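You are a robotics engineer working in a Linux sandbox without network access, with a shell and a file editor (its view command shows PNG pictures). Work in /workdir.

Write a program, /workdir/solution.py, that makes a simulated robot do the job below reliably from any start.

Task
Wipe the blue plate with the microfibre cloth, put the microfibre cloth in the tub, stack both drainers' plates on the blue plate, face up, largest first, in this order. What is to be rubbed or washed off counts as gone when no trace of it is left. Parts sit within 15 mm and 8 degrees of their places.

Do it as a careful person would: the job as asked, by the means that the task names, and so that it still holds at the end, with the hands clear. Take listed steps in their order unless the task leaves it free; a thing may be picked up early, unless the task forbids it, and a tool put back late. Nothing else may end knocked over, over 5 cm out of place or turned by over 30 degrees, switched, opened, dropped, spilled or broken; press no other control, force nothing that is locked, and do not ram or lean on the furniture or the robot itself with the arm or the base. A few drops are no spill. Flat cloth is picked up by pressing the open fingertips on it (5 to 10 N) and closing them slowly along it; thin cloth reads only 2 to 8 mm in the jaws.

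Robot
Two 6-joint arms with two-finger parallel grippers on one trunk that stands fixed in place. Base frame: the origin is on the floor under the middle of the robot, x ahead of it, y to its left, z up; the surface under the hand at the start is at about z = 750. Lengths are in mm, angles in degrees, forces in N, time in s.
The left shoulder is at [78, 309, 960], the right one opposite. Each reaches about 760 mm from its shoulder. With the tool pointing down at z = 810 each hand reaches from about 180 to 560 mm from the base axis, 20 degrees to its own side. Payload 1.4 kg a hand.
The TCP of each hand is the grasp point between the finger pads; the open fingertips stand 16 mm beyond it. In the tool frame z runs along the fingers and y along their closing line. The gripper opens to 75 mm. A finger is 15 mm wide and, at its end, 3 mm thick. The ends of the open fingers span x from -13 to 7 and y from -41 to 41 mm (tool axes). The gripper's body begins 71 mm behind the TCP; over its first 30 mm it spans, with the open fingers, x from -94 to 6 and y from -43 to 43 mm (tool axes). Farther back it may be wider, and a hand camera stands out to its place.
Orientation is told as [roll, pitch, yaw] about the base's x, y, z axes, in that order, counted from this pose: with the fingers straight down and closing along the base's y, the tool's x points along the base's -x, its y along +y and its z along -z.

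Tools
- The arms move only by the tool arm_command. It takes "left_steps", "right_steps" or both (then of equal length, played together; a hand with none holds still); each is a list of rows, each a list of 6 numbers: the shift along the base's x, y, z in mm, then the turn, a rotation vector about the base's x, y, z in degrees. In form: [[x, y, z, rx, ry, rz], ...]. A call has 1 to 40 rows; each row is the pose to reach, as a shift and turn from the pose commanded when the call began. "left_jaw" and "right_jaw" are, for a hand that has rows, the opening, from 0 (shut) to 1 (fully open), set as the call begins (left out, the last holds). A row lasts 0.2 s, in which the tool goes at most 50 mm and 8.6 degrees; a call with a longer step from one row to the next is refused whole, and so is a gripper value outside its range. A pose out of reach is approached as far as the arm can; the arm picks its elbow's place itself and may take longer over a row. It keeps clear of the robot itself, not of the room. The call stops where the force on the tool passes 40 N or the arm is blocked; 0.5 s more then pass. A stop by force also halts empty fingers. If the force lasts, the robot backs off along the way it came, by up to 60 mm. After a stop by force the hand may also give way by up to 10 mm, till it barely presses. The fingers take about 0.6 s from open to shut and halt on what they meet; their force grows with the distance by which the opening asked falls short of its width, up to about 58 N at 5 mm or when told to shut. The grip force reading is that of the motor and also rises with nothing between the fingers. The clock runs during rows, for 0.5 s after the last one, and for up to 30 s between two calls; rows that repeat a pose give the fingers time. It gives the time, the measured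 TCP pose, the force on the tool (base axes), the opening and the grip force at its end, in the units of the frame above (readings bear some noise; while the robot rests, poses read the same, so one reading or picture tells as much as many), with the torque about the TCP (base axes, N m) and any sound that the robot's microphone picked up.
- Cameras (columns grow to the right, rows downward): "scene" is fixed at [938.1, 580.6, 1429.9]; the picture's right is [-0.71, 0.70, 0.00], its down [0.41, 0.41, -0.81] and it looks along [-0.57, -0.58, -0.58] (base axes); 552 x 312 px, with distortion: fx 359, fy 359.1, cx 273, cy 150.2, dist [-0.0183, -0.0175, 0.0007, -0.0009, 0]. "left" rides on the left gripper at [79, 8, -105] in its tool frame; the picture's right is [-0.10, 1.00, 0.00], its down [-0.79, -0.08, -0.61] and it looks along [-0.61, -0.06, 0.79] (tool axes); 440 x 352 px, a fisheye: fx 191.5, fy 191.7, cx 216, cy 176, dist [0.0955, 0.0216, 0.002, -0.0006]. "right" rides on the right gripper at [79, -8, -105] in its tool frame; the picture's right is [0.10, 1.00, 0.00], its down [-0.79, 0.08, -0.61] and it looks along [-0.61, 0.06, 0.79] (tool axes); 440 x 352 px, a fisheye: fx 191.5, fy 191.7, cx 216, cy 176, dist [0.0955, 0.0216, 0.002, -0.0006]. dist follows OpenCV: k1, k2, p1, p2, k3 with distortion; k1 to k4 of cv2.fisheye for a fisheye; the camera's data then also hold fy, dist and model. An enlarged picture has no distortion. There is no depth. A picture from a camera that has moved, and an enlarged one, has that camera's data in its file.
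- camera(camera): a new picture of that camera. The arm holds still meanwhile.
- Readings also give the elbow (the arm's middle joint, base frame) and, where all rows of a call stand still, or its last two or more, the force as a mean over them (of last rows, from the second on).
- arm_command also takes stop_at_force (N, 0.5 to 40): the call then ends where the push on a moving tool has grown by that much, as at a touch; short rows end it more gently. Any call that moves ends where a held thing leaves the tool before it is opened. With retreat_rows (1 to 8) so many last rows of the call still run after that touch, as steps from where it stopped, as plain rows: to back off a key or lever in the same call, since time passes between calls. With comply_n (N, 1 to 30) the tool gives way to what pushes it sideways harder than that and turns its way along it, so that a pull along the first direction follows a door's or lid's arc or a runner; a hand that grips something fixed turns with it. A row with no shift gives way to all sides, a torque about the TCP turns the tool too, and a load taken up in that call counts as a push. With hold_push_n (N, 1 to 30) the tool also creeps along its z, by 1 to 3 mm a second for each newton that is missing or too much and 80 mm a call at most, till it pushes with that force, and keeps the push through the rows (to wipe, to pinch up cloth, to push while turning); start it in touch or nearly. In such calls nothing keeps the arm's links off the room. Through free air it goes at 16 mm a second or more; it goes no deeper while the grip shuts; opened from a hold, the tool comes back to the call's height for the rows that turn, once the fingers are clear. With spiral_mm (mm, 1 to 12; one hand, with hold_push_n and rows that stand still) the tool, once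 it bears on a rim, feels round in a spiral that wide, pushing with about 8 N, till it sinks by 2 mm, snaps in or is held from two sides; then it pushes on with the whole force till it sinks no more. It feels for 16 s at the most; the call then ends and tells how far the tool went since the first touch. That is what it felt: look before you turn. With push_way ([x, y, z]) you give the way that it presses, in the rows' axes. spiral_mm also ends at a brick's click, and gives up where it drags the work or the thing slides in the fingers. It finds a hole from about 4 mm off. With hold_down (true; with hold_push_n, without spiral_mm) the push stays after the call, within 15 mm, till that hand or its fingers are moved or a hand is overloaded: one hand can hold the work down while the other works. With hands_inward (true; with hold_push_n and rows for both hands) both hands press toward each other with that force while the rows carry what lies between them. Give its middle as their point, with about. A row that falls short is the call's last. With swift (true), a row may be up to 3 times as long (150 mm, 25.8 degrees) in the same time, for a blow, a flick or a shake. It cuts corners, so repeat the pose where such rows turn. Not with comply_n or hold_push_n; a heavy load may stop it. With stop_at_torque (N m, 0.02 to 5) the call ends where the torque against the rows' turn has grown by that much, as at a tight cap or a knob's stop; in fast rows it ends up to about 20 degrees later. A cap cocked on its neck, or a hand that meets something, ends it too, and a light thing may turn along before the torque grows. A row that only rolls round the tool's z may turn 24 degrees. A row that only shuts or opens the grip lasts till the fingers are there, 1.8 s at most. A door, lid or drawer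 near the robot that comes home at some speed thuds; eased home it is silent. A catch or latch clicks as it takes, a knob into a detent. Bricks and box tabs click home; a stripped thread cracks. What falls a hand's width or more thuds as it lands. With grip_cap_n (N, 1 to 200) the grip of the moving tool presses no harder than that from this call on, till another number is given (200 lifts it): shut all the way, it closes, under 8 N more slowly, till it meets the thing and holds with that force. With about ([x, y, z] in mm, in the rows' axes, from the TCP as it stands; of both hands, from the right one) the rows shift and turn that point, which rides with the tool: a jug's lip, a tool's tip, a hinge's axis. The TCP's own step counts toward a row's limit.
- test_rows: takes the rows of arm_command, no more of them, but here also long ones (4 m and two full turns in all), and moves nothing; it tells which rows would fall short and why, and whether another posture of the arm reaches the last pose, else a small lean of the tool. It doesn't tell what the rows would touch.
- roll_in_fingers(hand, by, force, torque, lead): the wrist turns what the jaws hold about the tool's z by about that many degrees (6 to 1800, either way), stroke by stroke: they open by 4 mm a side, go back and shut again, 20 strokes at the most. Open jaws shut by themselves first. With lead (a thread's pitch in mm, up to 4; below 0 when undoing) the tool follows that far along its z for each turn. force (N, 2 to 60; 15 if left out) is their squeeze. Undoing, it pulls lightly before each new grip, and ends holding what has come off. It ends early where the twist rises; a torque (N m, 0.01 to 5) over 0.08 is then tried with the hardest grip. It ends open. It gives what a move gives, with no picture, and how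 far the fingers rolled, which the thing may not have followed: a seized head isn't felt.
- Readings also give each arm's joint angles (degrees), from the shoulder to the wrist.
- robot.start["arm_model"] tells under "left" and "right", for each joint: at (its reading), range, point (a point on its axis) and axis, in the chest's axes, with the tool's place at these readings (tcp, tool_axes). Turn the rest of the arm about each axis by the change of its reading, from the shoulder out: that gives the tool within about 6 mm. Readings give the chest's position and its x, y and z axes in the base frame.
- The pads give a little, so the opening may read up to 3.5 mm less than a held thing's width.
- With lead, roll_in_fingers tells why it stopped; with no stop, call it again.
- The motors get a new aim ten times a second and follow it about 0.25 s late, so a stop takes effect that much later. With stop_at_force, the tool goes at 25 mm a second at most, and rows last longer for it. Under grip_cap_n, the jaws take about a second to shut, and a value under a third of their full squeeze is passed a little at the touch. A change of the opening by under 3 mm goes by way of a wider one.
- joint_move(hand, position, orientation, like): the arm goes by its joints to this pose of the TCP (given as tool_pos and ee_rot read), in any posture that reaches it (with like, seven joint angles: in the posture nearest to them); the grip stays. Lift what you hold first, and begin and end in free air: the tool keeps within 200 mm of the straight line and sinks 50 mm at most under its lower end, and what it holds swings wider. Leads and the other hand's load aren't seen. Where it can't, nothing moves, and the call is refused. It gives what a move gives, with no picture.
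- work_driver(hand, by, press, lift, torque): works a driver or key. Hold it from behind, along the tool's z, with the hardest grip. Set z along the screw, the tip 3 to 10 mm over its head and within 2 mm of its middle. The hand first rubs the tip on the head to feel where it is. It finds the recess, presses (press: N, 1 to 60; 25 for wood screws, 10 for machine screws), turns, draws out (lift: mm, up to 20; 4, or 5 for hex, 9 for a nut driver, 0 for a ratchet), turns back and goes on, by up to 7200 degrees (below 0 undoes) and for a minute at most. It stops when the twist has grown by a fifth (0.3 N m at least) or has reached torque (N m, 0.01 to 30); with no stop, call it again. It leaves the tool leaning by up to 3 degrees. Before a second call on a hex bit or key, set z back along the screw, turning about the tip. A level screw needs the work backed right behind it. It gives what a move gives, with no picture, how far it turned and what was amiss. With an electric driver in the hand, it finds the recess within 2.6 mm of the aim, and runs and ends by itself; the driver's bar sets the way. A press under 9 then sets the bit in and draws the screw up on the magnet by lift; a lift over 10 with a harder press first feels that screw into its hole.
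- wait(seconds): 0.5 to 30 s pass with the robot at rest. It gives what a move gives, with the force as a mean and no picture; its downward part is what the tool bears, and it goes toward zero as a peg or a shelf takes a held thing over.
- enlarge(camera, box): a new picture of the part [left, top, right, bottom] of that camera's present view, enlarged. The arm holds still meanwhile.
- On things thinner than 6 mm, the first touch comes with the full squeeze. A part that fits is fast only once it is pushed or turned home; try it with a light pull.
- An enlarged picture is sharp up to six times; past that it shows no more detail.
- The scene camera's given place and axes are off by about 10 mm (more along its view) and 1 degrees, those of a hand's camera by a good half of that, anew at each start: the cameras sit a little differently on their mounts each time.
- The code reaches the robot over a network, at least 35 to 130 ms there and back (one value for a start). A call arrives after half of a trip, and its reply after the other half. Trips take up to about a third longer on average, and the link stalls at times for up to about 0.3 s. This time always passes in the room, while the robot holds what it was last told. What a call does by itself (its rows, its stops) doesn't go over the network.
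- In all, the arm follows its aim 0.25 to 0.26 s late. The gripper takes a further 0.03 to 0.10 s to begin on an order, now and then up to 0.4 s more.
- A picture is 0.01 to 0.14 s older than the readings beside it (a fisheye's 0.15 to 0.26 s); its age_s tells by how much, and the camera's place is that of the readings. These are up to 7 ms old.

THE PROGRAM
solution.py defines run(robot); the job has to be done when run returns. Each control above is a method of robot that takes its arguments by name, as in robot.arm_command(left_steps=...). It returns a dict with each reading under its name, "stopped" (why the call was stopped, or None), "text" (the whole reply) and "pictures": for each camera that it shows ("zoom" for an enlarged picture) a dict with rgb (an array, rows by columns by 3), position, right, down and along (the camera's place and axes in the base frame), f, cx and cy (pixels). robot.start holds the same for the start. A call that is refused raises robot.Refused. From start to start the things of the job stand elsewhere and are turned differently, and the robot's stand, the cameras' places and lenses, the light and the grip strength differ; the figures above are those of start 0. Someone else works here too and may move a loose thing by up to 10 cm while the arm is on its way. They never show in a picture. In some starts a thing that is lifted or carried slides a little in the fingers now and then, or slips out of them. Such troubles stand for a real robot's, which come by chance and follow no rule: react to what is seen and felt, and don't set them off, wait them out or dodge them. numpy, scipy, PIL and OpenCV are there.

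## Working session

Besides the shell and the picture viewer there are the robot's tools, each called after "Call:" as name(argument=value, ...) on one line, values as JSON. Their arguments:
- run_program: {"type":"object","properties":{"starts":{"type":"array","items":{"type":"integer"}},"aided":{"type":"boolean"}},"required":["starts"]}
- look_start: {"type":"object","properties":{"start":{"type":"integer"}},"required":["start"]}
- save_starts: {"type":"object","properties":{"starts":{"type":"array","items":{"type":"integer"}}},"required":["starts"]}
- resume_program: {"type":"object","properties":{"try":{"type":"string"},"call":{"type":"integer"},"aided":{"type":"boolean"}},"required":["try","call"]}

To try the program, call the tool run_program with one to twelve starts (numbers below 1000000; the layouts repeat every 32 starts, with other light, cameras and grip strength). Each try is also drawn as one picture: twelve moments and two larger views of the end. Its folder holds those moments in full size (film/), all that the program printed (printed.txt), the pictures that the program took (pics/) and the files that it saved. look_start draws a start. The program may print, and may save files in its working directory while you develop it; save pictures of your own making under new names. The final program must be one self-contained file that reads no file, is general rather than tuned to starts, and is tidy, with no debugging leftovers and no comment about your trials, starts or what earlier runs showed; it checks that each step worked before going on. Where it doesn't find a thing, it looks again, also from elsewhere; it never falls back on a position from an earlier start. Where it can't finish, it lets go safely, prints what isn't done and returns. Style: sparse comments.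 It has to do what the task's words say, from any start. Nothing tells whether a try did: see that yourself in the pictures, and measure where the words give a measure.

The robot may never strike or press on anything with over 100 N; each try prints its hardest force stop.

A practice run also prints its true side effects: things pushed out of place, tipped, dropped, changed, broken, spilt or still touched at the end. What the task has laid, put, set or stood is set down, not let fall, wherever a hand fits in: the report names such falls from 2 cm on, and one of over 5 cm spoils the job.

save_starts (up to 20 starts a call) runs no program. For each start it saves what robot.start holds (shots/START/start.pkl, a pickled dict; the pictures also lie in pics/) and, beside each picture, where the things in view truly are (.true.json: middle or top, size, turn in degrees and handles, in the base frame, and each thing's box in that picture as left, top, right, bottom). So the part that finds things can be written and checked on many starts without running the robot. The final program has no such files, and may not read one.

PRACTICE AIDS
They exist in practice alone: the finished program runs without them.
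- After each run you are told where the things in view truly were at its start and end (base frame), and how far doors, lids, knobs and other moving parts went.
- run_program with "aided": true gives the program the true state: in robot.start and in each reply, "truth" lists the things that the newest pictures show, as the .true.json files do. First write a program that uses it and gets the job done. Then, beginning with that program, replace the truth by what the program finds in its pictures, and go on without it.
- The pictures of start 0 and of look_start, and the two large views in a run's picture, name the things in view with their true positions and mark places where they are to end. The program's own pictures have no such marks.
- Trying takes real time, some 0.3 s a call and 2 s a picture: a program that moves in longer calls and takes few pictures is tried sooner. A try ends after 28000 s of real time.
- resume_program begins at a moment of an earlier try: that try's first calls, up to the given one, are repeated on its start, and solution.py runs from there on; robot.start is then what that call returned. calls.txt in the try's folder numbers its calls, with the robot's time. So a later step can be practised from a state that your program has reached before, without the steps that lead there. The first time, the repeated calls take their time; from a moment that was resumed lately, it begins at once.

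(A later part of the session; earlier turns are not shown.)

Call:
run_program(starts=[41,42,43,44,45,46,47,48,49,50,51,52])

```text
start 41: the program ran to its end; ended at 436 s after 280 calls; force stops 0; side effects: none; picture: runs/016_start41/film.png
truly, at the start (base frame, mm): microfibre cloth middle [627.0, -171.0, 767.0], its own corners [[519.0, -138.0, 756.0], [626.0, -173.0, 753.0], [676.0, -213.0, 753.0], [629.0, -175.0, 791.0]], 31% lying open; blue plate middle [490.0, 60.0, 765.0], turned -90.0 degrees; cloth tub top [635.0, 300.0, 754.0], turned -90.0 degrees; enamel plate middle [396.0, 466.0, 848.0], turned -64.0 degrees; enamel plate middle [427.0, -346.0, 848.0], turned 109.0 degrees; snack plate middle [396.0, 414.0, 833.0], turned -64.0 degrees; snack plate middle [397.0, 370.0, 833.0], turned -64.0 degrees; snack plate middle [433.0, -295.0, 833.0], turned 109.0 degrees; cake plate middle [398.0, 318.0, 819.0], turned -64.0 degrees; cake plate middle [438.0, -243.0, 819.0], turned 109.0 degrees; sambal dish middle [398.0, 269.0, 803.0], turned -64.0 degrees; sambal dish middle [444.0, -194.0, 803.0], turned 109.0 degrees; checked towel middle [394.0, -548.0, 777.0], its own corners [[384.0, -530.0, 751.0], [414.0, -643.0, 773.0], [366.0, -554.0, 800.0], [414.0, -418.0, 751.0]], 17% lying open; plate drainer middle [397.0, 362.0, 828.0], turned -89.0 degrees; plate drainer middle [438.0, -243.0, 828.0], turned 84.0 degrees; tub middle [635.0, 300.0, 772.0], turned -90.0 degrees
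truly, at the end (base frame, mm): microfibre cloth middle [632.0, 305.0, 774.0], its own corners [[588.0, 229.0, 759.0], [646.0, 332.0, 768.0], [665.0, 281.0, 756.0], [628.0, 327.0, 830.0]], 29% lying open; blue plate middle [490.0, 60.0, 765.0], turned -90.0 degrees; cloth tub top [635.0, 300.0, 754.0], turned -90.0 degrees; enamel plate middle [492.0, 58.0, 772.0], turned -44.0 degrees; enamel plate middle [491.0, 59.0, 778.0], turned 55.0 degrees; snack plate middle [491.0, 60.0, 788.0], turned -42.0 degrees; snack plate middle [488.0, 62.0, 794.0], turned -43.0 degrees; snack plate middle [492.0, 59.0, 782.0], turned 56.0 degrees; cake plate middle [484.0, 51.0, 798.0], turned -37.0 degrees; cake plate middle [483.0, 52.0, 805.0], turned 55.0 degrees; sambal dish middle [487.0, 56.0, 817.0], turned -34.0 degrees; sambal dish middle [483.0, 55.0, 811.0], turned 59.0 degrees; plate drainer middle [397.0, 366.0, 828.0], turned -89.0 degrees; plate drainer middle [440.0, -247.0, 828.0], turned 82.0 degrees; checked towel middle [394.0, -548.0, 777.0], its own corners [[384.0, -530.0, 751.0], [414.0, -643.0, 773.0], [366.0, -554.0, 800.0], [414.0, -418.0, 751.0]], 17% lying open; tub middle [635.0, 300.0, 772.0], turned -90.0 degrees

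start 42: the program ran to its end; ended at 404 s after 275 calls; force stops 0; side effects: none; picture: runs/016_start42/film.png
truly, at the start (base frame, mm): microfibre cloth middle [627.0, -271.0, 767.0], its own corners [[519.0, -238.0, 756.0], [626.0, -273.0, 753.0], [676.0, -313.0, 753.0], [629.0, -275.0, 791.0]], 31% lying open; blue plate middle [490.0, -40.0, 765.0], turned -90.0 degrees; cloth tub top [635.0, 200.0, 754.0], turned -90.0 degrees; enamel plate middle [421.0, 361.0, 848.0], turned -76.0 degrees; enamel plate middle [450.0, -444.0, 848.0], turned 115.0 degrees; snack plate middle [411.0, 310.0, 833.0], turned -76.0 degrees; snack plate middle [403.0, 267.0, 833.0], turned -76.0 degrees; snack plate middle [449.0, -392.0, 833.0], turned 115.0 degrees; cake plate middle [394.0, 216.0, 819.0], turned -76.0 degrees; cake plate middle [449.0, -341.0, 819.0], turned 115.0 degrees; sambal dish middle [385.0, 167.0, 803.0], turned -76.0 degrees; sambal dish middle [449.0, -291.0, 803.0], turned 115.0 degrees; checked towel middle [394.0, -648.0, 777.0], its own corners [[384.0, -630.0, 751.0], [414.0, -743.0, 773.0], [366.0, -654.0, 800.0], [414.0, -518.0, 751.0]], 17% lying open; plate drainer middle [402.0, 259.0, 828.0], turned -101.0 degrees; plate drainer middle [449.0, -340.0, 828.0], turned 90.0 degrees
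truly, at the end (base frame, mm): microfibre cloth middle [638.0, 207.0, 777.0], its own corners [[614.0, 152.0, 757.0], [636.0, 205.0, 784.0], [701.0, 182.0, 769.0], [633.0, 226.0, 818.0]], 29% lying open; blue plate middle [490.0, -40.0, 765.0], turned -90.0 degrees; cloth tub top [635.0, 200.0, 754.0], turned -90.0 degrees; enamel plate middle [487.0, -42.0, 772.0], turned -46.0 degrees; enamel plate middle [487.0, -41.0, 778.0], turned 55.0 degrees; snack plate middle [484.0, -40.0, 788.0], turned -42.0 degrees; snack plate middle [485.0, -39.0, 794.0], turned -42.0 degrees; snack plate middle [487.0, -42.0, 782.0], turned 56.0 degrees; cake plate middle [478.0, -42.0, 798.0], turned -38.0 degrees; cake plate middle [476.0, -45.0, 805.0], turned 50.0 degrees; sambal dish middle [481.0, -44.0, 817.0], turned -38.0 degrees; sambal dish middle [480.0, -41.0, 811.0], turned 46.0 degrees; plate drainer middle [402.0, 261.0, 828.0], turned -100.0 degrees; plate drainer middle [451.0, -343.0, 828.0], turned 89.0 degrees; tub middle [635.0, 200.0, 772.0], turned -90.0 degrees

start 43: the program ran to its end; ended at 398 s after 260 calls; force stops 0; side effects: none; picture: runs/016_start43/film.png
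truly, at the start (base frame, mm): microfibre cloth middle [577.0, -221.0, 767.0], its own corners [[469.0, -188.0, 756.0], [576.0, -223.0, 753.0], [626.0, -263.0, 753.0], [579.0, -225.0, 791.0]], 31% lying open; blue plate middle [440.0, 10.0, 765.0], turned -90.0 degrees; cloth tub top [585.0, 250.0, 754.0], turned -90.0 degrees; enamel plate middle [358.0, 415.0, 849.0], turned -60.0 degrees; enamel plate middle [360.0, -397.0, 848.0], turned 114.0 degrees; snack plate middle [362.0, 363.0, 833.0], turned -69.0 degrees; snack plate middle [360.0, 319.0, 833.0], turned -68.0 degrees; snack plate middle [361.0, -346.0, 833.0], turned 114.0 degrees; cake plate middle [357.0, 267.0, 819.0], turned -68.0 degrees; cake plate middle [359.0, -294.0, 819.0], turned 108.0 degrees; sambal dish middle [354.0, 217.0, 803.0], turned -68.0 degrees; sambal dish middle [362.0, -244.0, 803.0], turned 114.0 degrees; plate drainer middle [361.0, -294.0, 828.0], turned 89.0 degrees; hanging loop middle [617.0, -289.0, 753.0]; plate drainer middle [359.0, 311.0, 828.0], turned -93.0 degrees; checked towel middle [344.0, -598.0, 777.0], its own corners [[334.0, -580.0, 751.0], [364.0, -693.0, 773.0], [316.0, -604.0, 800.0], [364.0, -468.0, 751.0]], 17% lying open
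truly, at the end (base frame, mm): microfibre cloth middle [575.0, 270.0, 776.0], its own corners [[501.0, 225.0, 758.0], [560.0, 270.0, 798.0], [669.0, 242.0, 774.0], [620.0, 291.0, 818.0]], 26% lying open; blue plate middle [440.0, 10.0, 765.0], turned -90.0 degrees; cloth tub top [585.0, 250.0, 754.0], turned -90.0 degrees; enamel plate middle [436.0, 8.0, 772.0], turned -43.0 degrees; enamel plate middle [436.0, 9.0, 778.0], turned 61.0 degrees; snack plate middle [434.0, 9.0, 788.0], turned -47.0 degrees; snack plate middle [431.0, 9.0, 794.0], turned -47.0 degrees; snack plate middle [437.0, 10.0, 782.0], turned 59.0 degrees; cake plate middle [432.0, 8.0, 798.0], turned -41.0 degrees; cake plate middle [429.0, 6.0, 805.0], turned 55.0 degrees; sambal dish middle [435.0, 7.0, 817.0], turned -41.0 degrees; sambal dish middle [433.0, 10.0, 811.0], turned 50.0 degrees; plate drainer middle [358.0, 314.0, 828.0], turned -94.0 degrees; plate drainer middle [363.0, -298.0, 828.0], turned 88.0 degrees; tub middle [585.0, 250.0, 772.0], turned -90.0 degrees; checked towel middle [344.0, -598.0, 777.0], its own corners [[334.0, -580.0, 751.0], [364.0, -693.0, 773.0], [316.0, -604.0, 800.0], [364.0, -468.0, 751.0]], 17% lying open

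start 44: the program ran to its end; ended at 375 s after 244 calls; force stops 0; side effects: none; picture: runs/016_start44/film.png
truly, at the start (base frame, mm): microfibre cloth middle [577.0, -221.0, 767.0], its own corners [[468.0, -188.0, 756.0], [576.0, -224.0, 753.0], [626.0, -263.0, 753.0], [579.0, -225.0, 791.0]], 31% lying open; blue plate middle [440.0, 10.0, 765.0], turned -90.0 degrees; cloth tub top [585.0, 250.0, 754.0], turned -90.0 degrees; enamel plate middle [388.0, 419.0, 848.0], turned -63.0 degrees; enamel plate middle [358.0, -397.0, 848.0], turned 108.0 degrees; snack plate middle [390.0, 368.0, 833.0], turned -63.0 degrees; snack plate middle [392.0, 324.0, 833.0], turned -63.0 degrees; snack plate middle [364.0, -346.0, 833.0], turned 108.0 degrees; cake plate middle [394.0, 272.0, 819.0], turned -63.0 degrees; cake plate middle [370.0, -295.0, 819.0], turned 108.0 degrees; sambal dish middle [397.0, 222.0, 803.0], turned -63.0 degrees; sambal dish middle [376.0, -245.0, 803.0], turned 108.0 degrees; plate drainer middle [370.0, -294.0, 828.0], turned 83.0 degrees; plate drainer middle [392.0, 316.0, 828.0], turned -88.0 degrees; tub middle [585.0, 250.0, 772.0], turned -90.0 degrees
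truly, at the end (base frame, mm): microfibre cloth middle [579.0, 256.0, 774.0], its own corners [[510.0, 168.0, 757.0], [645.0, 248.0, 762.0], [651.0, 298.0, 765.0], [565.0, 354.0, 763.0]], 33% lying open; blue plate middle [440.0, 10.0, 765.0], turned -90.0 degrees; cloth tub top [585.0, 250.0, 754.0], turned -90.0 degrees; enamel plate middle [441.0, 6.0, 772.0], turned -37.0 degrees; enamel plate middle [438.0, 6.0, 778.0], turned 55.0 degrees; snack plate middle [434.0, 11.0, 788.0], turned -41.0 degrees; snack plate middle [436.0, 10.0, 794.0], turned -41.0 degrees; snack plate middle [435.0, 8.0, 782.0], turned 54.0 degrees; cake plate middle [434.0, 8.0, 798.0], turned -36.0 degrees; cake plate middle [430.0, 6.0, 805.0], turned 51.0 degrees; sambal dish middle [428.0, 9.0, 817.0], turned -40.0 degrees; sambal dish middle [426.0, 12.0, 811.0], turned 49.0 degrees; plate drainer middle [374.0, -301.0, 828.0], turned 80.0 degrees; plate drainer middle [392.0, 320.0, 828.0], turned -87.0 degrees; tub middle [585.0, 250.0, 772.0], turned -90.0 degrees; checked towel middle [344.0, -598.0, 777.0], its own corners [[334.0, -580.0, 751.0], [364.0, -693.0, 773.0], [316.0, -604.0, 800.0], [363.0, -468.0, 751.0]], 17% lying open

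start 45: the program ran to its end; ended at 462 s after 302 calls; force stops 0; side effects: none; picture: runs/016_start45/film.png
truly, at the start (base frame, mm): microfibre cloth middle [577.0, -221.0, 767.0], its own corners [[468.0, -188.0, 756.0], [576.0, -224.0, 753.0], [626.0, -263.0, 753.0], [579.0, -225.0, 791.0]], 31% lying open; blue plate middle [440.0, 10.0, 765.0], turned -90.0 degrees; cloth tub top [585.0, 250.0, 754.0], turned -90.0 degrees; enamel plate middle [390.0, 413.0, 848.0], turned -65.0 degrees; enamel plate middle [388.0, -397.0, 848.0], turned 118.0 degrees; snack plate middle [390.0, 361.0, 833.0], turned -65.0 degrees; snack plate middle [390.0, 317.0, 833.0], turned -65.0 degrees; snack plate middle [384.0, -346.0, 833.0], turned 118.0 degrees; cake plate middle [390.0, 266.0, 819.0], turned -65.0 degrees; cake plate middle [381.0, -294.0, 819.0], turned 118.0 degrees; sambal dish middle [390.0, 216.0, 803.0], turned -65.0 degrees; sambal dish middle [378.0, -245.0, 803.0], turned 118.0 degrees; checked towel middle [344.0, -598.0, 777.0], its own corners [[334.0, -580.0, 751.0], [364.0, -693.0, 773.0], [316.0, -604.0, 800.0], [363.0, -468.0, 751.0]], 17% lying open; plate drainer middle [381.0, -294.0, 828.0], turned 94.0 degrees; plate drainer middle [390.0, 309.0, 828.0], turned -90.0 degrees; tub middle [585.0, 250.0, 772.0], turned -90.0 degrees
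truly, at the end (base frame, mm): microfibre cloth middle [562.0, 253.0, 777.0], its own corners [[515.0, 212.0, 757.0], [555.0, 262.0, 773.0], [668.0, 242.0, 759.0], [587.0, 297.0, 806.0]], 27% lying open; blue plate middle [440.0, 10.0, 765.0], turned -90.0 degrees; cloth tub top [585.0, 250.0, 754.0], turned -90.0 degrees; enamel plate middle [441.0, 9.0, 772.0], turned -38.0 degrees; enamel plate middle [438.0, 9.0, 778.0], turned 63.0 degrees; snack plate middle [430.0, 9.0, 788.0], turned -45.0 degrees; snack plate middle [430.0, 10.0, 794.0], turned -44.0 degrees; snack plate middle [434.0, 9.0, 782.0], turned 60.0 degrees; cake plate middle [432.0, 9.0, 798.0], turned -39.0 degrees; cake plate middle [429.0, 10.0, 805.0], turned 58.0 degrees; sambal dish middle [429.0, 10.0, 817.0], turned -40.0 degrees; sambal dish middle [426.0, 12.0, 811.0], turned 50.0 degrees; plate drainer middle [391.0, 314.0, 828.0], turned -89.0 degrees; plate drainer middle [384.0, -298.0, 828.0], turned 92.0 degrees; tub middle [585.0, 250.0, 772.0], turned -90.0 degrees; checked towel middle [344.0, -598.0, 777.0], its own corners [[334.0, -580.0, 751.0], [364.0, -693.0, 773.0], [316.0, -604.0, 800.0], [363.0, -468.0, 751.0]], 17% lying open

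start 46: the program ran to its end; ended at 397 s after 255 calls; force stops 0; side effects: none; picture: runs/016_start46/film.png
truly, at the start (base frame, mm): microfibre cloth middle [627.0, -171.0, 767.0], its own corners [[519.0, -138.0, 756.0], [626.0, -173.0, 753.0], [676.0, -213.0, 753.0], [629.0, -175.0, 791.0]], 31% lying open; blue plate middle [490.0, 60.0, 765.0], turned -90.0 degrees; cloth tub top [635.0, 300.0, 754.0], turned -90.0 degrees; enamel plate middle [440.0, 463.0, 848.0], turned -65.0 degrees; enamel plate middle [400.0, -342.0, 848.0], turned 108.0 degrees; snack plate middle [440.0, 411.0, 833.0], turned -65.0 degrees; snack plate middle [440.0, 367.0, 833.0], turned -65.0 degrees; snack plate middle [406.0, -291.0, 833.0], turned 108.0 degrees; cake plate middle [440.0, 316.0, 819.0], turned -65.0 degrees; cake plate middle [412.0, -240.0, 819.0], turned 108.0 degrees; sambal dish middle [440.0, 266.0, 803.0], turned -65.0 degrees; sambal dish middle [418.0, -190.0, 803.0], turned 108.0 degrees; checked towel middle [394.0, -548.0, 777.0], its own corners [[384.0, -530.0, 751.0], [414.0, -643.0, 773.0], [366.0, -554.0, 800.0], [414.0, -418.0, 751.0]], 17% lying open; plate drainer middle [440.0, 360.0, 828.0], turned -90.0 degrees; plate drainer middle [412.0, -239.0, 828.0], turned 83.0 degrees
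truly, at the end (base frame, mm): microfibre cloth middle [629.0, 317.0, 776.0], its own corners [[638.0, 285.0, 757.0], [619.0, 316.0, 788.0], [711.0, 296.0, 757.0], [568.0, 353.0, 810.0]], 28% lying open; blue plate middle [490.0, 60.0, 765.0], turned -90.0 degrees; cloth tub top [635.0, 300.0, 754.0], turned -90.0 degrees; enamel plate middle [489.0, 61.0, 772.0], turned -40.0 degrees; enamel plate middle [487.0, 59.0, 778.0], turned 54.0 degrees; snack plate middle [484.0, 60.0, 788.0], turned -44.0 degrees; snack plate middle [481.0, 60.0, 794.0], turned -42.0 degrees; snack plate middle [486.0, 57.0, 782.0], turned 57.0 degrees; cake plate middle [478.0, 59.0, 798.0], turned -37.0 degrees; cake plate middle [474.0, 57.0, 805.0], turned 54.0 degrees; sambal dish middle [473.0, 61.0, 817.0], turned -35.0 degrees; sambal dish middle [470.0, 62.0, 811.0], turned 56.0 degrees; plate drainer middle [414.0, -240.0, 828.0], turned 82.0 degrees; plate drainer middle [441.0, 366.0, 828.0], turned -89.0 degrees; checked towel middle [394.0, -548.0, 777.0], its own corners [[384.0, -530.0, 751.0], [414.0, -643.0, 773.0], [366.0, -554.0, 800.0], [414.0, -418.0, 751.0]], 17% lying open; tub middle [635.0, 300.0, 772.0], turned -90.0 degrees

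start 47: the program ran to its end; ended at 423 s after 283 calls; force stops 0; side effects: none; picture: runs/016_start47/film.png
truly, at the start (base frame, mm): microfibre cloth middle [627.0, -171.0, 767.0], its own corners [[518.0, -138.0, 756.0], [626.0, -174.0, 753.0], [676.0, -213.0, 753.0], [629.0, -175.0, 791.0]], 31% lying open; blue plate middle [490.0, 60.0, 765.0], turned -90.0 degrees; cloth tub top [635.0, 300.0, 754.0], turned -90.0 degrees; enamel plate middle [417.0, 461.0, 848.0], turned -70.0 degrees; enamel plate middle [402.0, -347.0, 848.0], turned 120.0 degrees; snack plate middle [413.0, 409.0, 833.0], turned -70.0 degrees; snack plate middle [410.0, 366.0, 833.0], turned -70.0 degrees; snack plate middle [397.0, -296.0, 833.0], turned 120.0 degrees; cake plate middle [406.0, 314.0, 819.0], turned -70.0 degrees; cake plate middle [392.0, -244.0, 819.0], turned 120.0 degrees; sambal dish middle [402.0, 264.0, 803.0], turned -70.0 degrees; sambal dish middle [388.0, -194.0, 803.0], turned 120.0 degrees; checked towel middle [394.0, -548.0, 777.0], its own corners [[384.0, -530.0, 751.0], [414.0, -643.0, 773.0], [366.0, -554.0, 800.0], [413.0, -418.0, 751.0]], 17% lying open; plate drainer middle [409.0, 358.0, 828.0], turned -94.0 degrees; plate drainer middle [392.0, -244.0, 828.0], turned 95.0 degrees; tub middle [635.0, 300.0, 772.0], turned -90.0 degrees
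truly, at the end (base frame, mm): microfibre cloth middle [618.0, 316.0, 775.0], its own corners [[617.0, 233.0, 757.0], [602.0, 296.0, 767.0], [674.0, 246.0, 764.0], [603.0, 322.0, 805.0]], 29% lying open; blue plate middle [488.0, 62.0, 765.0], turned -88.0 degrees; cloth tub top [635.0, 300.0, 754.0], turned -90.0 degrees; enamel plate middle [484.0, 62.0, 772.0], turned -43.0 degrees; enamel plate middle [483.0, 59.0, 778.0], turned 55.0 degrees; snack plate middle [483.0, 61.0, 788.0], turned -43.0 degrees; snack plate middle [485.0, 63.0, 794.0], turned -42.0 degrees; snack plate middle [486.0, 60.0, 782.0], turned 56.0 degrees; cake plate middle [475.0, 56.0, 798.0], turned -37.0 degrees; cake plate middle [472.0, 52.0, 805.0], turned 52.0 degrees; sambal dish middle [481.0, 55.0, 817.0], turned -34.0 degrees; sambal dish middle [483.0, 52.0, 811.0], turned 57.0 degrees; plate drainer middle [394.0, -249.0, 828.0], turned 95.0 degrees; plate drainer middle [411.0, 360.0, 828.0], turned -94.0 degrees; checked towel middle [394.0, -548.0, 777.0], its own corners [[384.0, -530.0, 751.0], [414.0, -643.0, 773.0], [366.0, -554.0, 800.0], [413.0, -418.0, 751.0]], 17% lying open; tub middle [635.0, 300.0, 772.0], turned -90.0 degrees

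start 48: the program ran to its end; ended at 406 s after 267 calls; force stops 0; side effects: none; picture: runs/016_start48/film.png
truly, at the start (base frame, mm): microfibre cloth middle [627.0, -321.0, 767.0], its own corners [[518.0, -288.0, 756.0], [626.0, -324.0, 753.0], [676.0, -363.0, 753.0], [629.0, -325.0, 791.0]], 31% lying open; blue plate middle [490.0, -90.0, 765.0], turned -90.0 degrees; cloth tub top [635.0, 150.0, 754.0], turned -90.0 degrees; enamel plate middle [440.0, 313.0, 848.0], turned -65.0 degrees; enamel plate middle [428.0, -502.0, 848.0], turned 120.0 degrees; snack plate middle [440.0, 261.0, 833.0], turned -65.0 degrees; snack plate middle [440.0, 217.0, 833.0], turned -65.0 degrees; snack plate middle [423.0, -450.0, 833.0], turned 120.0 degrees; cake plate middle [440.0, 166.0, 819.0], turned -65.0 degrees; cake plate middle [419.0, -399.0, 819.0], turned 120.0 degrees; sambal dish middle [440.0, 116.0, 803.0], turned -65.0 degrees; sambal dish middle [414.0, -349.0, 803.0], turned 120.0 degrees; plate drainer middle [419.0, -398.0, 828.0], turned 95.0 degrees; checked towel middle [394.0, -698.0, 777.0], its own corners [[384.0, -680.0, 751.0], [414.0, -793.0, 773.0], [366.0, -704.0, 800.0], [413.0, -568.0, 751.0]], 17% lying open; plate drainer middle [440.0, 209.0, 828.0], turned -90.0 degrees
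truly, at the end (base frame, mm): microfibre cloth middle [615.0, 168.0, 777.0], its own corners [[613.0, 91.0, 757.0], [665.0, 150.0, 757.0], [618.0, 243.0, 763.0], [598.0, 183.0, 756.0]], 24% lying open; blue plate middle [490.0, -90.0, 765.0], turned -90.0 degrees; cloth tub top [635.0, 150.0, 754.0], turned -90.0 degrees; enamel plate middle [489.0, -90.0, 772.0], turned -36.0 degrees; enamel plate middle [490.0, -90.0, 778.0], turned 61.0 degrees; snack plate middle [482.0, -87.0, 789.0], turned -42.0 degrees; snack plate middle [483.0, -88.0, 795.0], turned -43.0 degrees; snack plate middle [485.0, -89.0, 783.0], turned 62.0 degrees; cake plate middle [483.0, -90.0, 799.0], turned -34.0 degrees; cake plate middle [480.0, -89.0, 805.0], turned 60.0 degrees; sambal dish middle [485.0, -89.0, 817.0], turned -38.0 degrees; sambal dish middle [483.0, -91.0, 811.0], turned 51.0 degrees; plate drainer middle [441.0, 213.0, 828.0], turned -89.0 degrees; plate drainer middle [420.0, -403.0, 828.0], turned 94.0 degrees

start 49: the program ran to its end; ended at 459 s after 309 calls; force stops 0; side effects: none; picture: runs/016_start49/film.png
truly, at the start (base frame, mm): microfibre cloth middle [577.0, -221.0, 768.0], its own corners [[470.0, -191.0, 766.0], [576.0, -224.0, 753.0], [626.0, -263.0, 753.0], [579.0, -224.0, 791.0]], 31% lying open; blue plate middle [440.0, 10.0, 765.0], turned -90.0 degrees; cloth tub top [585.0, 250.0, 754.0], turned -90.0 degrees; enamel plate middle [370.0, 411.0, 848.0], turned -55.0 degrees; enamel plate middle [412.0, -399.0, 848.0], turned 115.0 degrees; snack plate middle [379.0, 360.0, 833.0], turned -55.0 degrees; snack plate middle [386.0, 317.0, 833.0], turned -55.0 degrees; snack plate middle [412.0, -347.0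, 833.0], turned 115.0 degrees; cake plate middle [395.0, 266.0, 819.0], turned -55.0 degrees; cake plate middle [411.0, -296.0, 819.0], turned 115.0 degrees; sambal dish middle [404.0, 217.0, 803.0], turned -55.0 degrees; sambal dish middle [411.0, -246.0, 803.0], turned 115.0 degrees; plate drainer middle [388.0, 309.0, 828.0], turned -80.0 degrees; plate drainer middle [411.0, -295.0, 828.0], turned 90.0 degrees; tub middle [585.0, 250.0, 772.0], turned -90.0 degrees
truly, at the end (base frame, mm): microfibre cloth middle [583.0, 267.0, 774.0], its own corners [[624.0, 187.0, 759.0], [577.0, 275.0, 761.0], [660.0, 239.0, 774.0], [551.0, 243.0, 756.0]], 29% lying open; blue plate middle [440.0, 10.0, 765.0], turned -90.0 degrees; cloth tub top [585.0, 250.0, 754.0], turned -90.0 degrees; enamel plate middle [438.0, 11.0, 772.0], turned -32.0 degrees; enamel plate middle [438.0, 10.0, 778.0], turned 58.0 degrees; snack plate middle [437.0, 6.0, 788.0], turned -42.0 degrees; snack plate middle [440.0, 7.0, 794.0], turned -42.0 degrees; snack plate middle [437.0, 8.0, 782.0], turned 58.0 degrees; cake plate middle [439.0, 6.0, 798.0], turned -37.0 degrees; cake plate middle [438.0, 2.0, 805.0], turned 56.0 degrees; sambal dish middle [439.0, 8.0, 817.0], turned -35.0 degrees; sambal dish middle [436.0, 10.0, 811.0], turned 51.0 degrees; plate drainer middle [390.0, 313.0, 828.0], turned -78.0 degrees; plate drainer middle [413.0, -300.0, 828.0], turned 89.0 degrees; tub middle [585.0, 250.0, 772.0], turned -90.0 degrees; hanging loop middle [636.0, 229.0, 770.0]

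start 50: the program ran to its end; ended at 394 s after 259 calls; force stops 0; side effects: none; picture: runs/016_start50/film.png
truly, at the start (base frame, mm): microfibre cloth middle [627.0, -221.0, 767.0], its own corners [[518.0, -188.0, 756.0], [626.0, -224.0, 753.0], [676.0, -263.0, 753.0], [629.0, -225.0, 791.0]], 31% lying open; blue plate middle [490.0, 10.0, 765.0], turned -90.0 degrees; cloth tub top [635.0, 250.0, 754.0], turned -90.0 degrees; enamel plate middle [393.0, 418.0, 848.0], turned -60.0 degrees; enamel plate middle [419.0, -403.0, 848.0], turned 107.0 degrees; snack plate middle [397.0, 367.0, 833.0], turned -60.0 degrees; snack plate middle [402.0, 323.0, 833.0], turned -60.0 degrees; snack plate middle [426.0, -352.0, 833.0], turned 107.0 degrees; cake plate middle [406.0, 272.0, 819.0], turned -60.0 degrees; cake plate middle [433.0, -301.0, 819.0], turned 107.0 degrees; sambal dish middle [411.0, 222.0, 803.0], turned -60.0 degrees; sambal dish middle [440.0, -251.0, 803.0], turned 107.0 degrees; checked towel middle [394.0, -598.0, 777.0], its own corners [[384.0, -580.0, 751.0], [414.0, -693.0, 773.0], [366.0, -604.0, 800.0], [413.0, -468.0, 751.0]], 17% lying open; plate drainer middle [402.0, 315.0, 828.0], turned -85.0 degrees; plate drainer middle [433.0, -301.0, 828.0], turned 82.0 degrees
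truly, at the end (base frame, mm): microfibre cloth middle [634.0, 247.0, 775.0], its own corners [[575.0, 160.0, 757.0], [663.0, 258.0, 766.0], [683.0, 213.0, 758.0], [632.0, 237.0, 806.0]], 31% lying open; blue plate middle [490.0, 10.0, 765.0], turned -90.0 degrees; cloth tub top [635.0, 250.0, 754.0], turned -90.0 degrees; enamel plate middle [490.0, 11.0, 772.0], turned -41.0 degrees; enamel plate middle [489.0, 9.0, 778.0], turned 49.0 degrees; snack plate middle [488.0, 9.0, 788.0], turned -40.0 degrees; snack plate middle [490.0, 9.0, 794.0], turned -41.0 degrees; snack plate middle [490.0, 7.0, 782.0], turned 53.0 degrees; cake plate middle [486.0, 7.0, 798.0], turned -37.0 degrees; cake plate middle [483.0, 6.0, 805.0], turned 51.0 degrees; sambal dish middle [483.0, 8.0, 817.0], turned -39.0 degrees; sambal dish middle [480.0, 11.0, 811.0], turned 51.0 degrees; plate drainer middle [404.0, 319.0, 828.0], turned -83.0 degrees; plate drainer middle [439.0, -303.0, 828.0], turned 79.0 degrees; tub middle [635.0, 250.0, 772.0], turned -90.0 degrees; checked towel middle [394.0, -598.0, 777.0], its own corners [[384.0, -580.0, 751.0], [414.0, -693.0, 773.0], [366.0, -604.0, 800.0], [413.0, -468.0, 751.0]], 17% lying open

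start 51: the program ran to its end; ended at 420 s after 270 calls; force stops 0; side effects: none; picture: runs/016_start51/film.png
truly, at the start (base frame, mm): microfibre cloth middle [627.0, -171.0, 768.0], its own corners [[520.0, -141.0, 765.0], [626.0, -174.0, 753.0], [676.0, -213.0, 753.0], [629.0, -174.0, 791.0]], 31% lying open; blue plate middle [490.0, 60.0, 765.0], turned -90.0 degrees; cloth tub top [635.0, 300.0, 754.0], turned -90.0 degrees; enamel plate middle [378.0, 461.0, 848.0], turned -58.0 degrees; enamel plate middle [462.0, -347.0, 848.0], turned 115.0 degrees; snack plate middle [385.0, 410.0, 833.0], turned -58.0 degrees; snack plate middle [390.0, 366.0, 833.0], turned -58.0 degrees; snack plate middle [462.0, -295.0, 833.0], turned 115.0 degrees; cake plate middle [397.0, 315.0, 819.0], turned -58.0 degrees; cake plate middle [461.0, -243.0, 819.0], turned 115.0 degrees; sambal dish middle [404.0, 265.0, 803.0], turned -58.0 degrees; sambal dish middle [461.0, -193.0, 803.0], turned 115.0 degrees; checked towel middle [394.0, -548.0, 777.0], its own corners [[384.0, -530.0, 751.0], [414.0, -643.0, 773.0], [366.0, -554.0, 800.0], [413.0, -418.0, 751.0]], 17% lying open; plate drainer middle [392.0, 358.0, 828.0], turned -82.0 degrees; plate drainer middle [461.0, -243.0, 828.0], turned 90.0 degrees; tumbler middle [610.0, -675.0, 796.0], turned -90.0 degrees
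truly, at the end (base frame, mm): microfibre cloth middle [636.0, 302.0, 773.0], its own corners [[653.0, 230.0, 759.0], [648.0, 323.0, 776.0], [683.0, 276.0, 764.0], [612.0, 304.0, 802.0]], 29% lying open; blue plate middle [490.0, 60.0, 765.0], turned -90.0 degrees; cloth tub top [635.0, 300.0, 754.0], turned -90.0 degrees; enamel plate middle [490.0, 56.0, 772.0], turned -43.0 degrees; enamel plate middle [487.0, 57.0, 778.0], turned 59.0 degrees; snack plate middle [483.0, 60.0, 788.0], turned -41.0 degrees; snack plate middle [483.0, 60.0, 794.0], turned -41.0 degrees; snack plate middle [486.0, 59.0, 782.0], turned 59.0 degrees; cake plate middle [481.0, 53.0, 798.0], turned -39.0 degrees; cake plate middle [483.0, 49.0, 805.0], turned 55.0 degrees; sambal dish middle [484.0, 55.0, 817.0], turned -27.0 degrees; sambal dish middle [479.0, 54.0, 811.0], turned 59.0 degrees; plate drainer middle [391.0, 363.0, 828.0], turned -82.0 degrees; plate drainer middle [461.0, -244.0, 828.0], turned 90.0 degrees; checked towel middle [394.0, -548.0, 777.0], its own corners [[384.0, -530.0, 751.0], [414.0, -643.0, 773.0], [366.0, -554.0, 800.0], [413.0, -418.0, 751.0]], 17% lying open; tub middle [635.0, 300.0, 772.0], turned -90.0 degrees

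start 52: the program ran to its end; ended at 405 s after 262 calls; force stops 0; side effects: none; picture: runs/016_start52/film.png
truly, at the start (base frame, mm): microfibre cloth middle [577.0, -221.0, 767.0], its own corners [[469.0, -188.0, 756.0], [576.0, -223.0, 753.0], [626.0, -263.0, 753.0], [579.0, -225.0, 791.0]], 31% lying open; blue plate middle [440.0, 10.0, 765.0], turned -90.0 degrees; cloth tub top [585.0, 250.0, 754.0], turned -90.0 degrees; enamel plate middle [390.0, 413.0, 848.0], turned -65.0 degrees; enamel plate middle [356.0, -393.0, 848.0], turned 104.0 degrees; snack plate middle [390.0, 361.0, 833.0], turned -65.0 degrees; snack plate middle [390.0, 317.0, 833.0], turned -65.0 degrees; snack plate middle [366.0, -343.0, 833.0], turned 104.0 degrees; cake plate middle [390.0, 266.0, 819.0], turned -65.0 degrees; cake plate middle [376.0, -292.0, 819.0], turned 104.0 degrees; sambal dish middle [390.0, 216.0, 803.0], turned -65.0 degrees; sambal dish middle [386.0, -243.0, 803.0], turned 103.0 degrees; plate drainer middle [376.0, -292.0, 828.0], turned 79.0 degrees; plate drainer middle [390.0, 310.0, 828.0], turned -90.0 degrees; hanging loop middle [617.0, -289.0, 753.0]; tub middle [585.0, 250.0, 772.0], turned -90.0 degrees
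truly, at the end (base frame, mm): microfibre cloth middle [572.0, 263.0, 776.0], its own corners [[535.0, 238.0, 756.0], [574.0, 285.0, 774.0], [668.0, 218.0, 768.0], [567.0, 276.0, 823.0]], 28% lying open; blue plate middle [440.0, 10.0, 765.0], turned -90.0 degrees; cloth tub top [585.0, 250.0, 754.0], turned -90.0 degrees; enamel plate middle [439.0, 10.0, 772.0], turned -40.0 degrees; enamel plate middle [439.0, 11.0, 778.0], turned 63.0 degrees; snack plate middle [439.0, 9.0, 788.0], turned -45.0 degrees; snack plate middle [437.0, 10.0, 794.0], turned -46.0 degrees; snack plate middle [443.0, 8.0, 782.0], turned 62.0 degrees; cake plate middle [437.0, 9.0, 798.0], turned -38.0 degrees; cake plate middle [434.0, 9.0, 805.0], turned 56.0 degrees; sambal dish middle [439.0, 10.0, 817.0], turned -42.0 degrees; sambal dish middle [437.0, 13.0, 811.0], turned 54.0 degrees; plate drainer middle [375.0, -296.0, 828.0], turned 79.0 degrees; plate drainer middle [393.0, 314.0, 828.0], turned -88.0 degrees; tub middle [585.0, 250.0, 772.0], turned -90.0 degrees; checked towel middle [344.0, -598.0, 777.0], its own corners [[334.0, -580.0, 751.0], [364.0, -693.0, 773.0], [316.0, -604.0, 800.0], [364.0, -468.0, 751.0]], 17% lying open
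```

```bash
cd /workdir; ls runs/016_start41; for s in 41 42 43 44 45 46 47 48 49 50 51 52; do d=runs/016_start$s; echo "== $s printed: $(cat $d/printed.txt | tr '\n' '|' | cut -c1-300)"; echo "  nudges $(grep -c '> nudge' $d/trace.txt) wide $(grep -c WIDE $d/trace.txt) troubles $(grep -c '!!' $d/trace.txt) crumbs $(grep '< crumbs' $d/trace.txt | awk '{print $NF}' | tr '\n' ' ') moved $(grep '< has_moved True' $d/trace.txt | wc -l) tub $(grep '< in_tub' $d/trace.txt | awk '{print $NF}' | tr '\n' ' ')"; done
```

```text
calls.txt
film
film.png
log.pkl
pics
printed.txt
solution.py
trace.txt
== 41 printed: 
  nudges 3 wide 16 troubles 0 crumbs 0  moved 0 tub True 
== 42 printed: 
  nudges 1 wide 10 troubles 0 crumbs 0  moved 0 tub True 
== 43 printed: 
  nudges 1 wide 8 troubles 0 crumbs 0  moved 2 tub True 
== 44 printed: 
  nudges 0 wide 8 troubles 0 crumbs 0  moved 0 tub True 
== 45 printed: 
  nudges 4 wide 16 troubles 0 crumbs 0  moved 0 tub True 
== 46 printed: 
  nudges 0 wide 5 troubles 0 crumbs 0  moved 0 tub True 
== 47 printed: 
  nudges 2 wide 18 troubles 0 crumbs 0  moved 0 tub True 
== 48 printed: 
  nudges 1 wide 13 troubles 0 crumbs 0  moved 0 tub True 
== 49 printed: 
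  nudges 4 wide 13 troubles 0 crumbs 0  moved 3 tub True 
== 50 printed: 
  nudges 1 wide 12 troubles 0 crumbs 0  moved 0 tub True 
== 51 printed: 
  nudges 1 wide 13 troubles 0 crumbs 0  moved 0 tub True 
== 52 printed: 
  nudges 1 wide 10 troubles 0 crumbs 0  moved 0 tub True 
```

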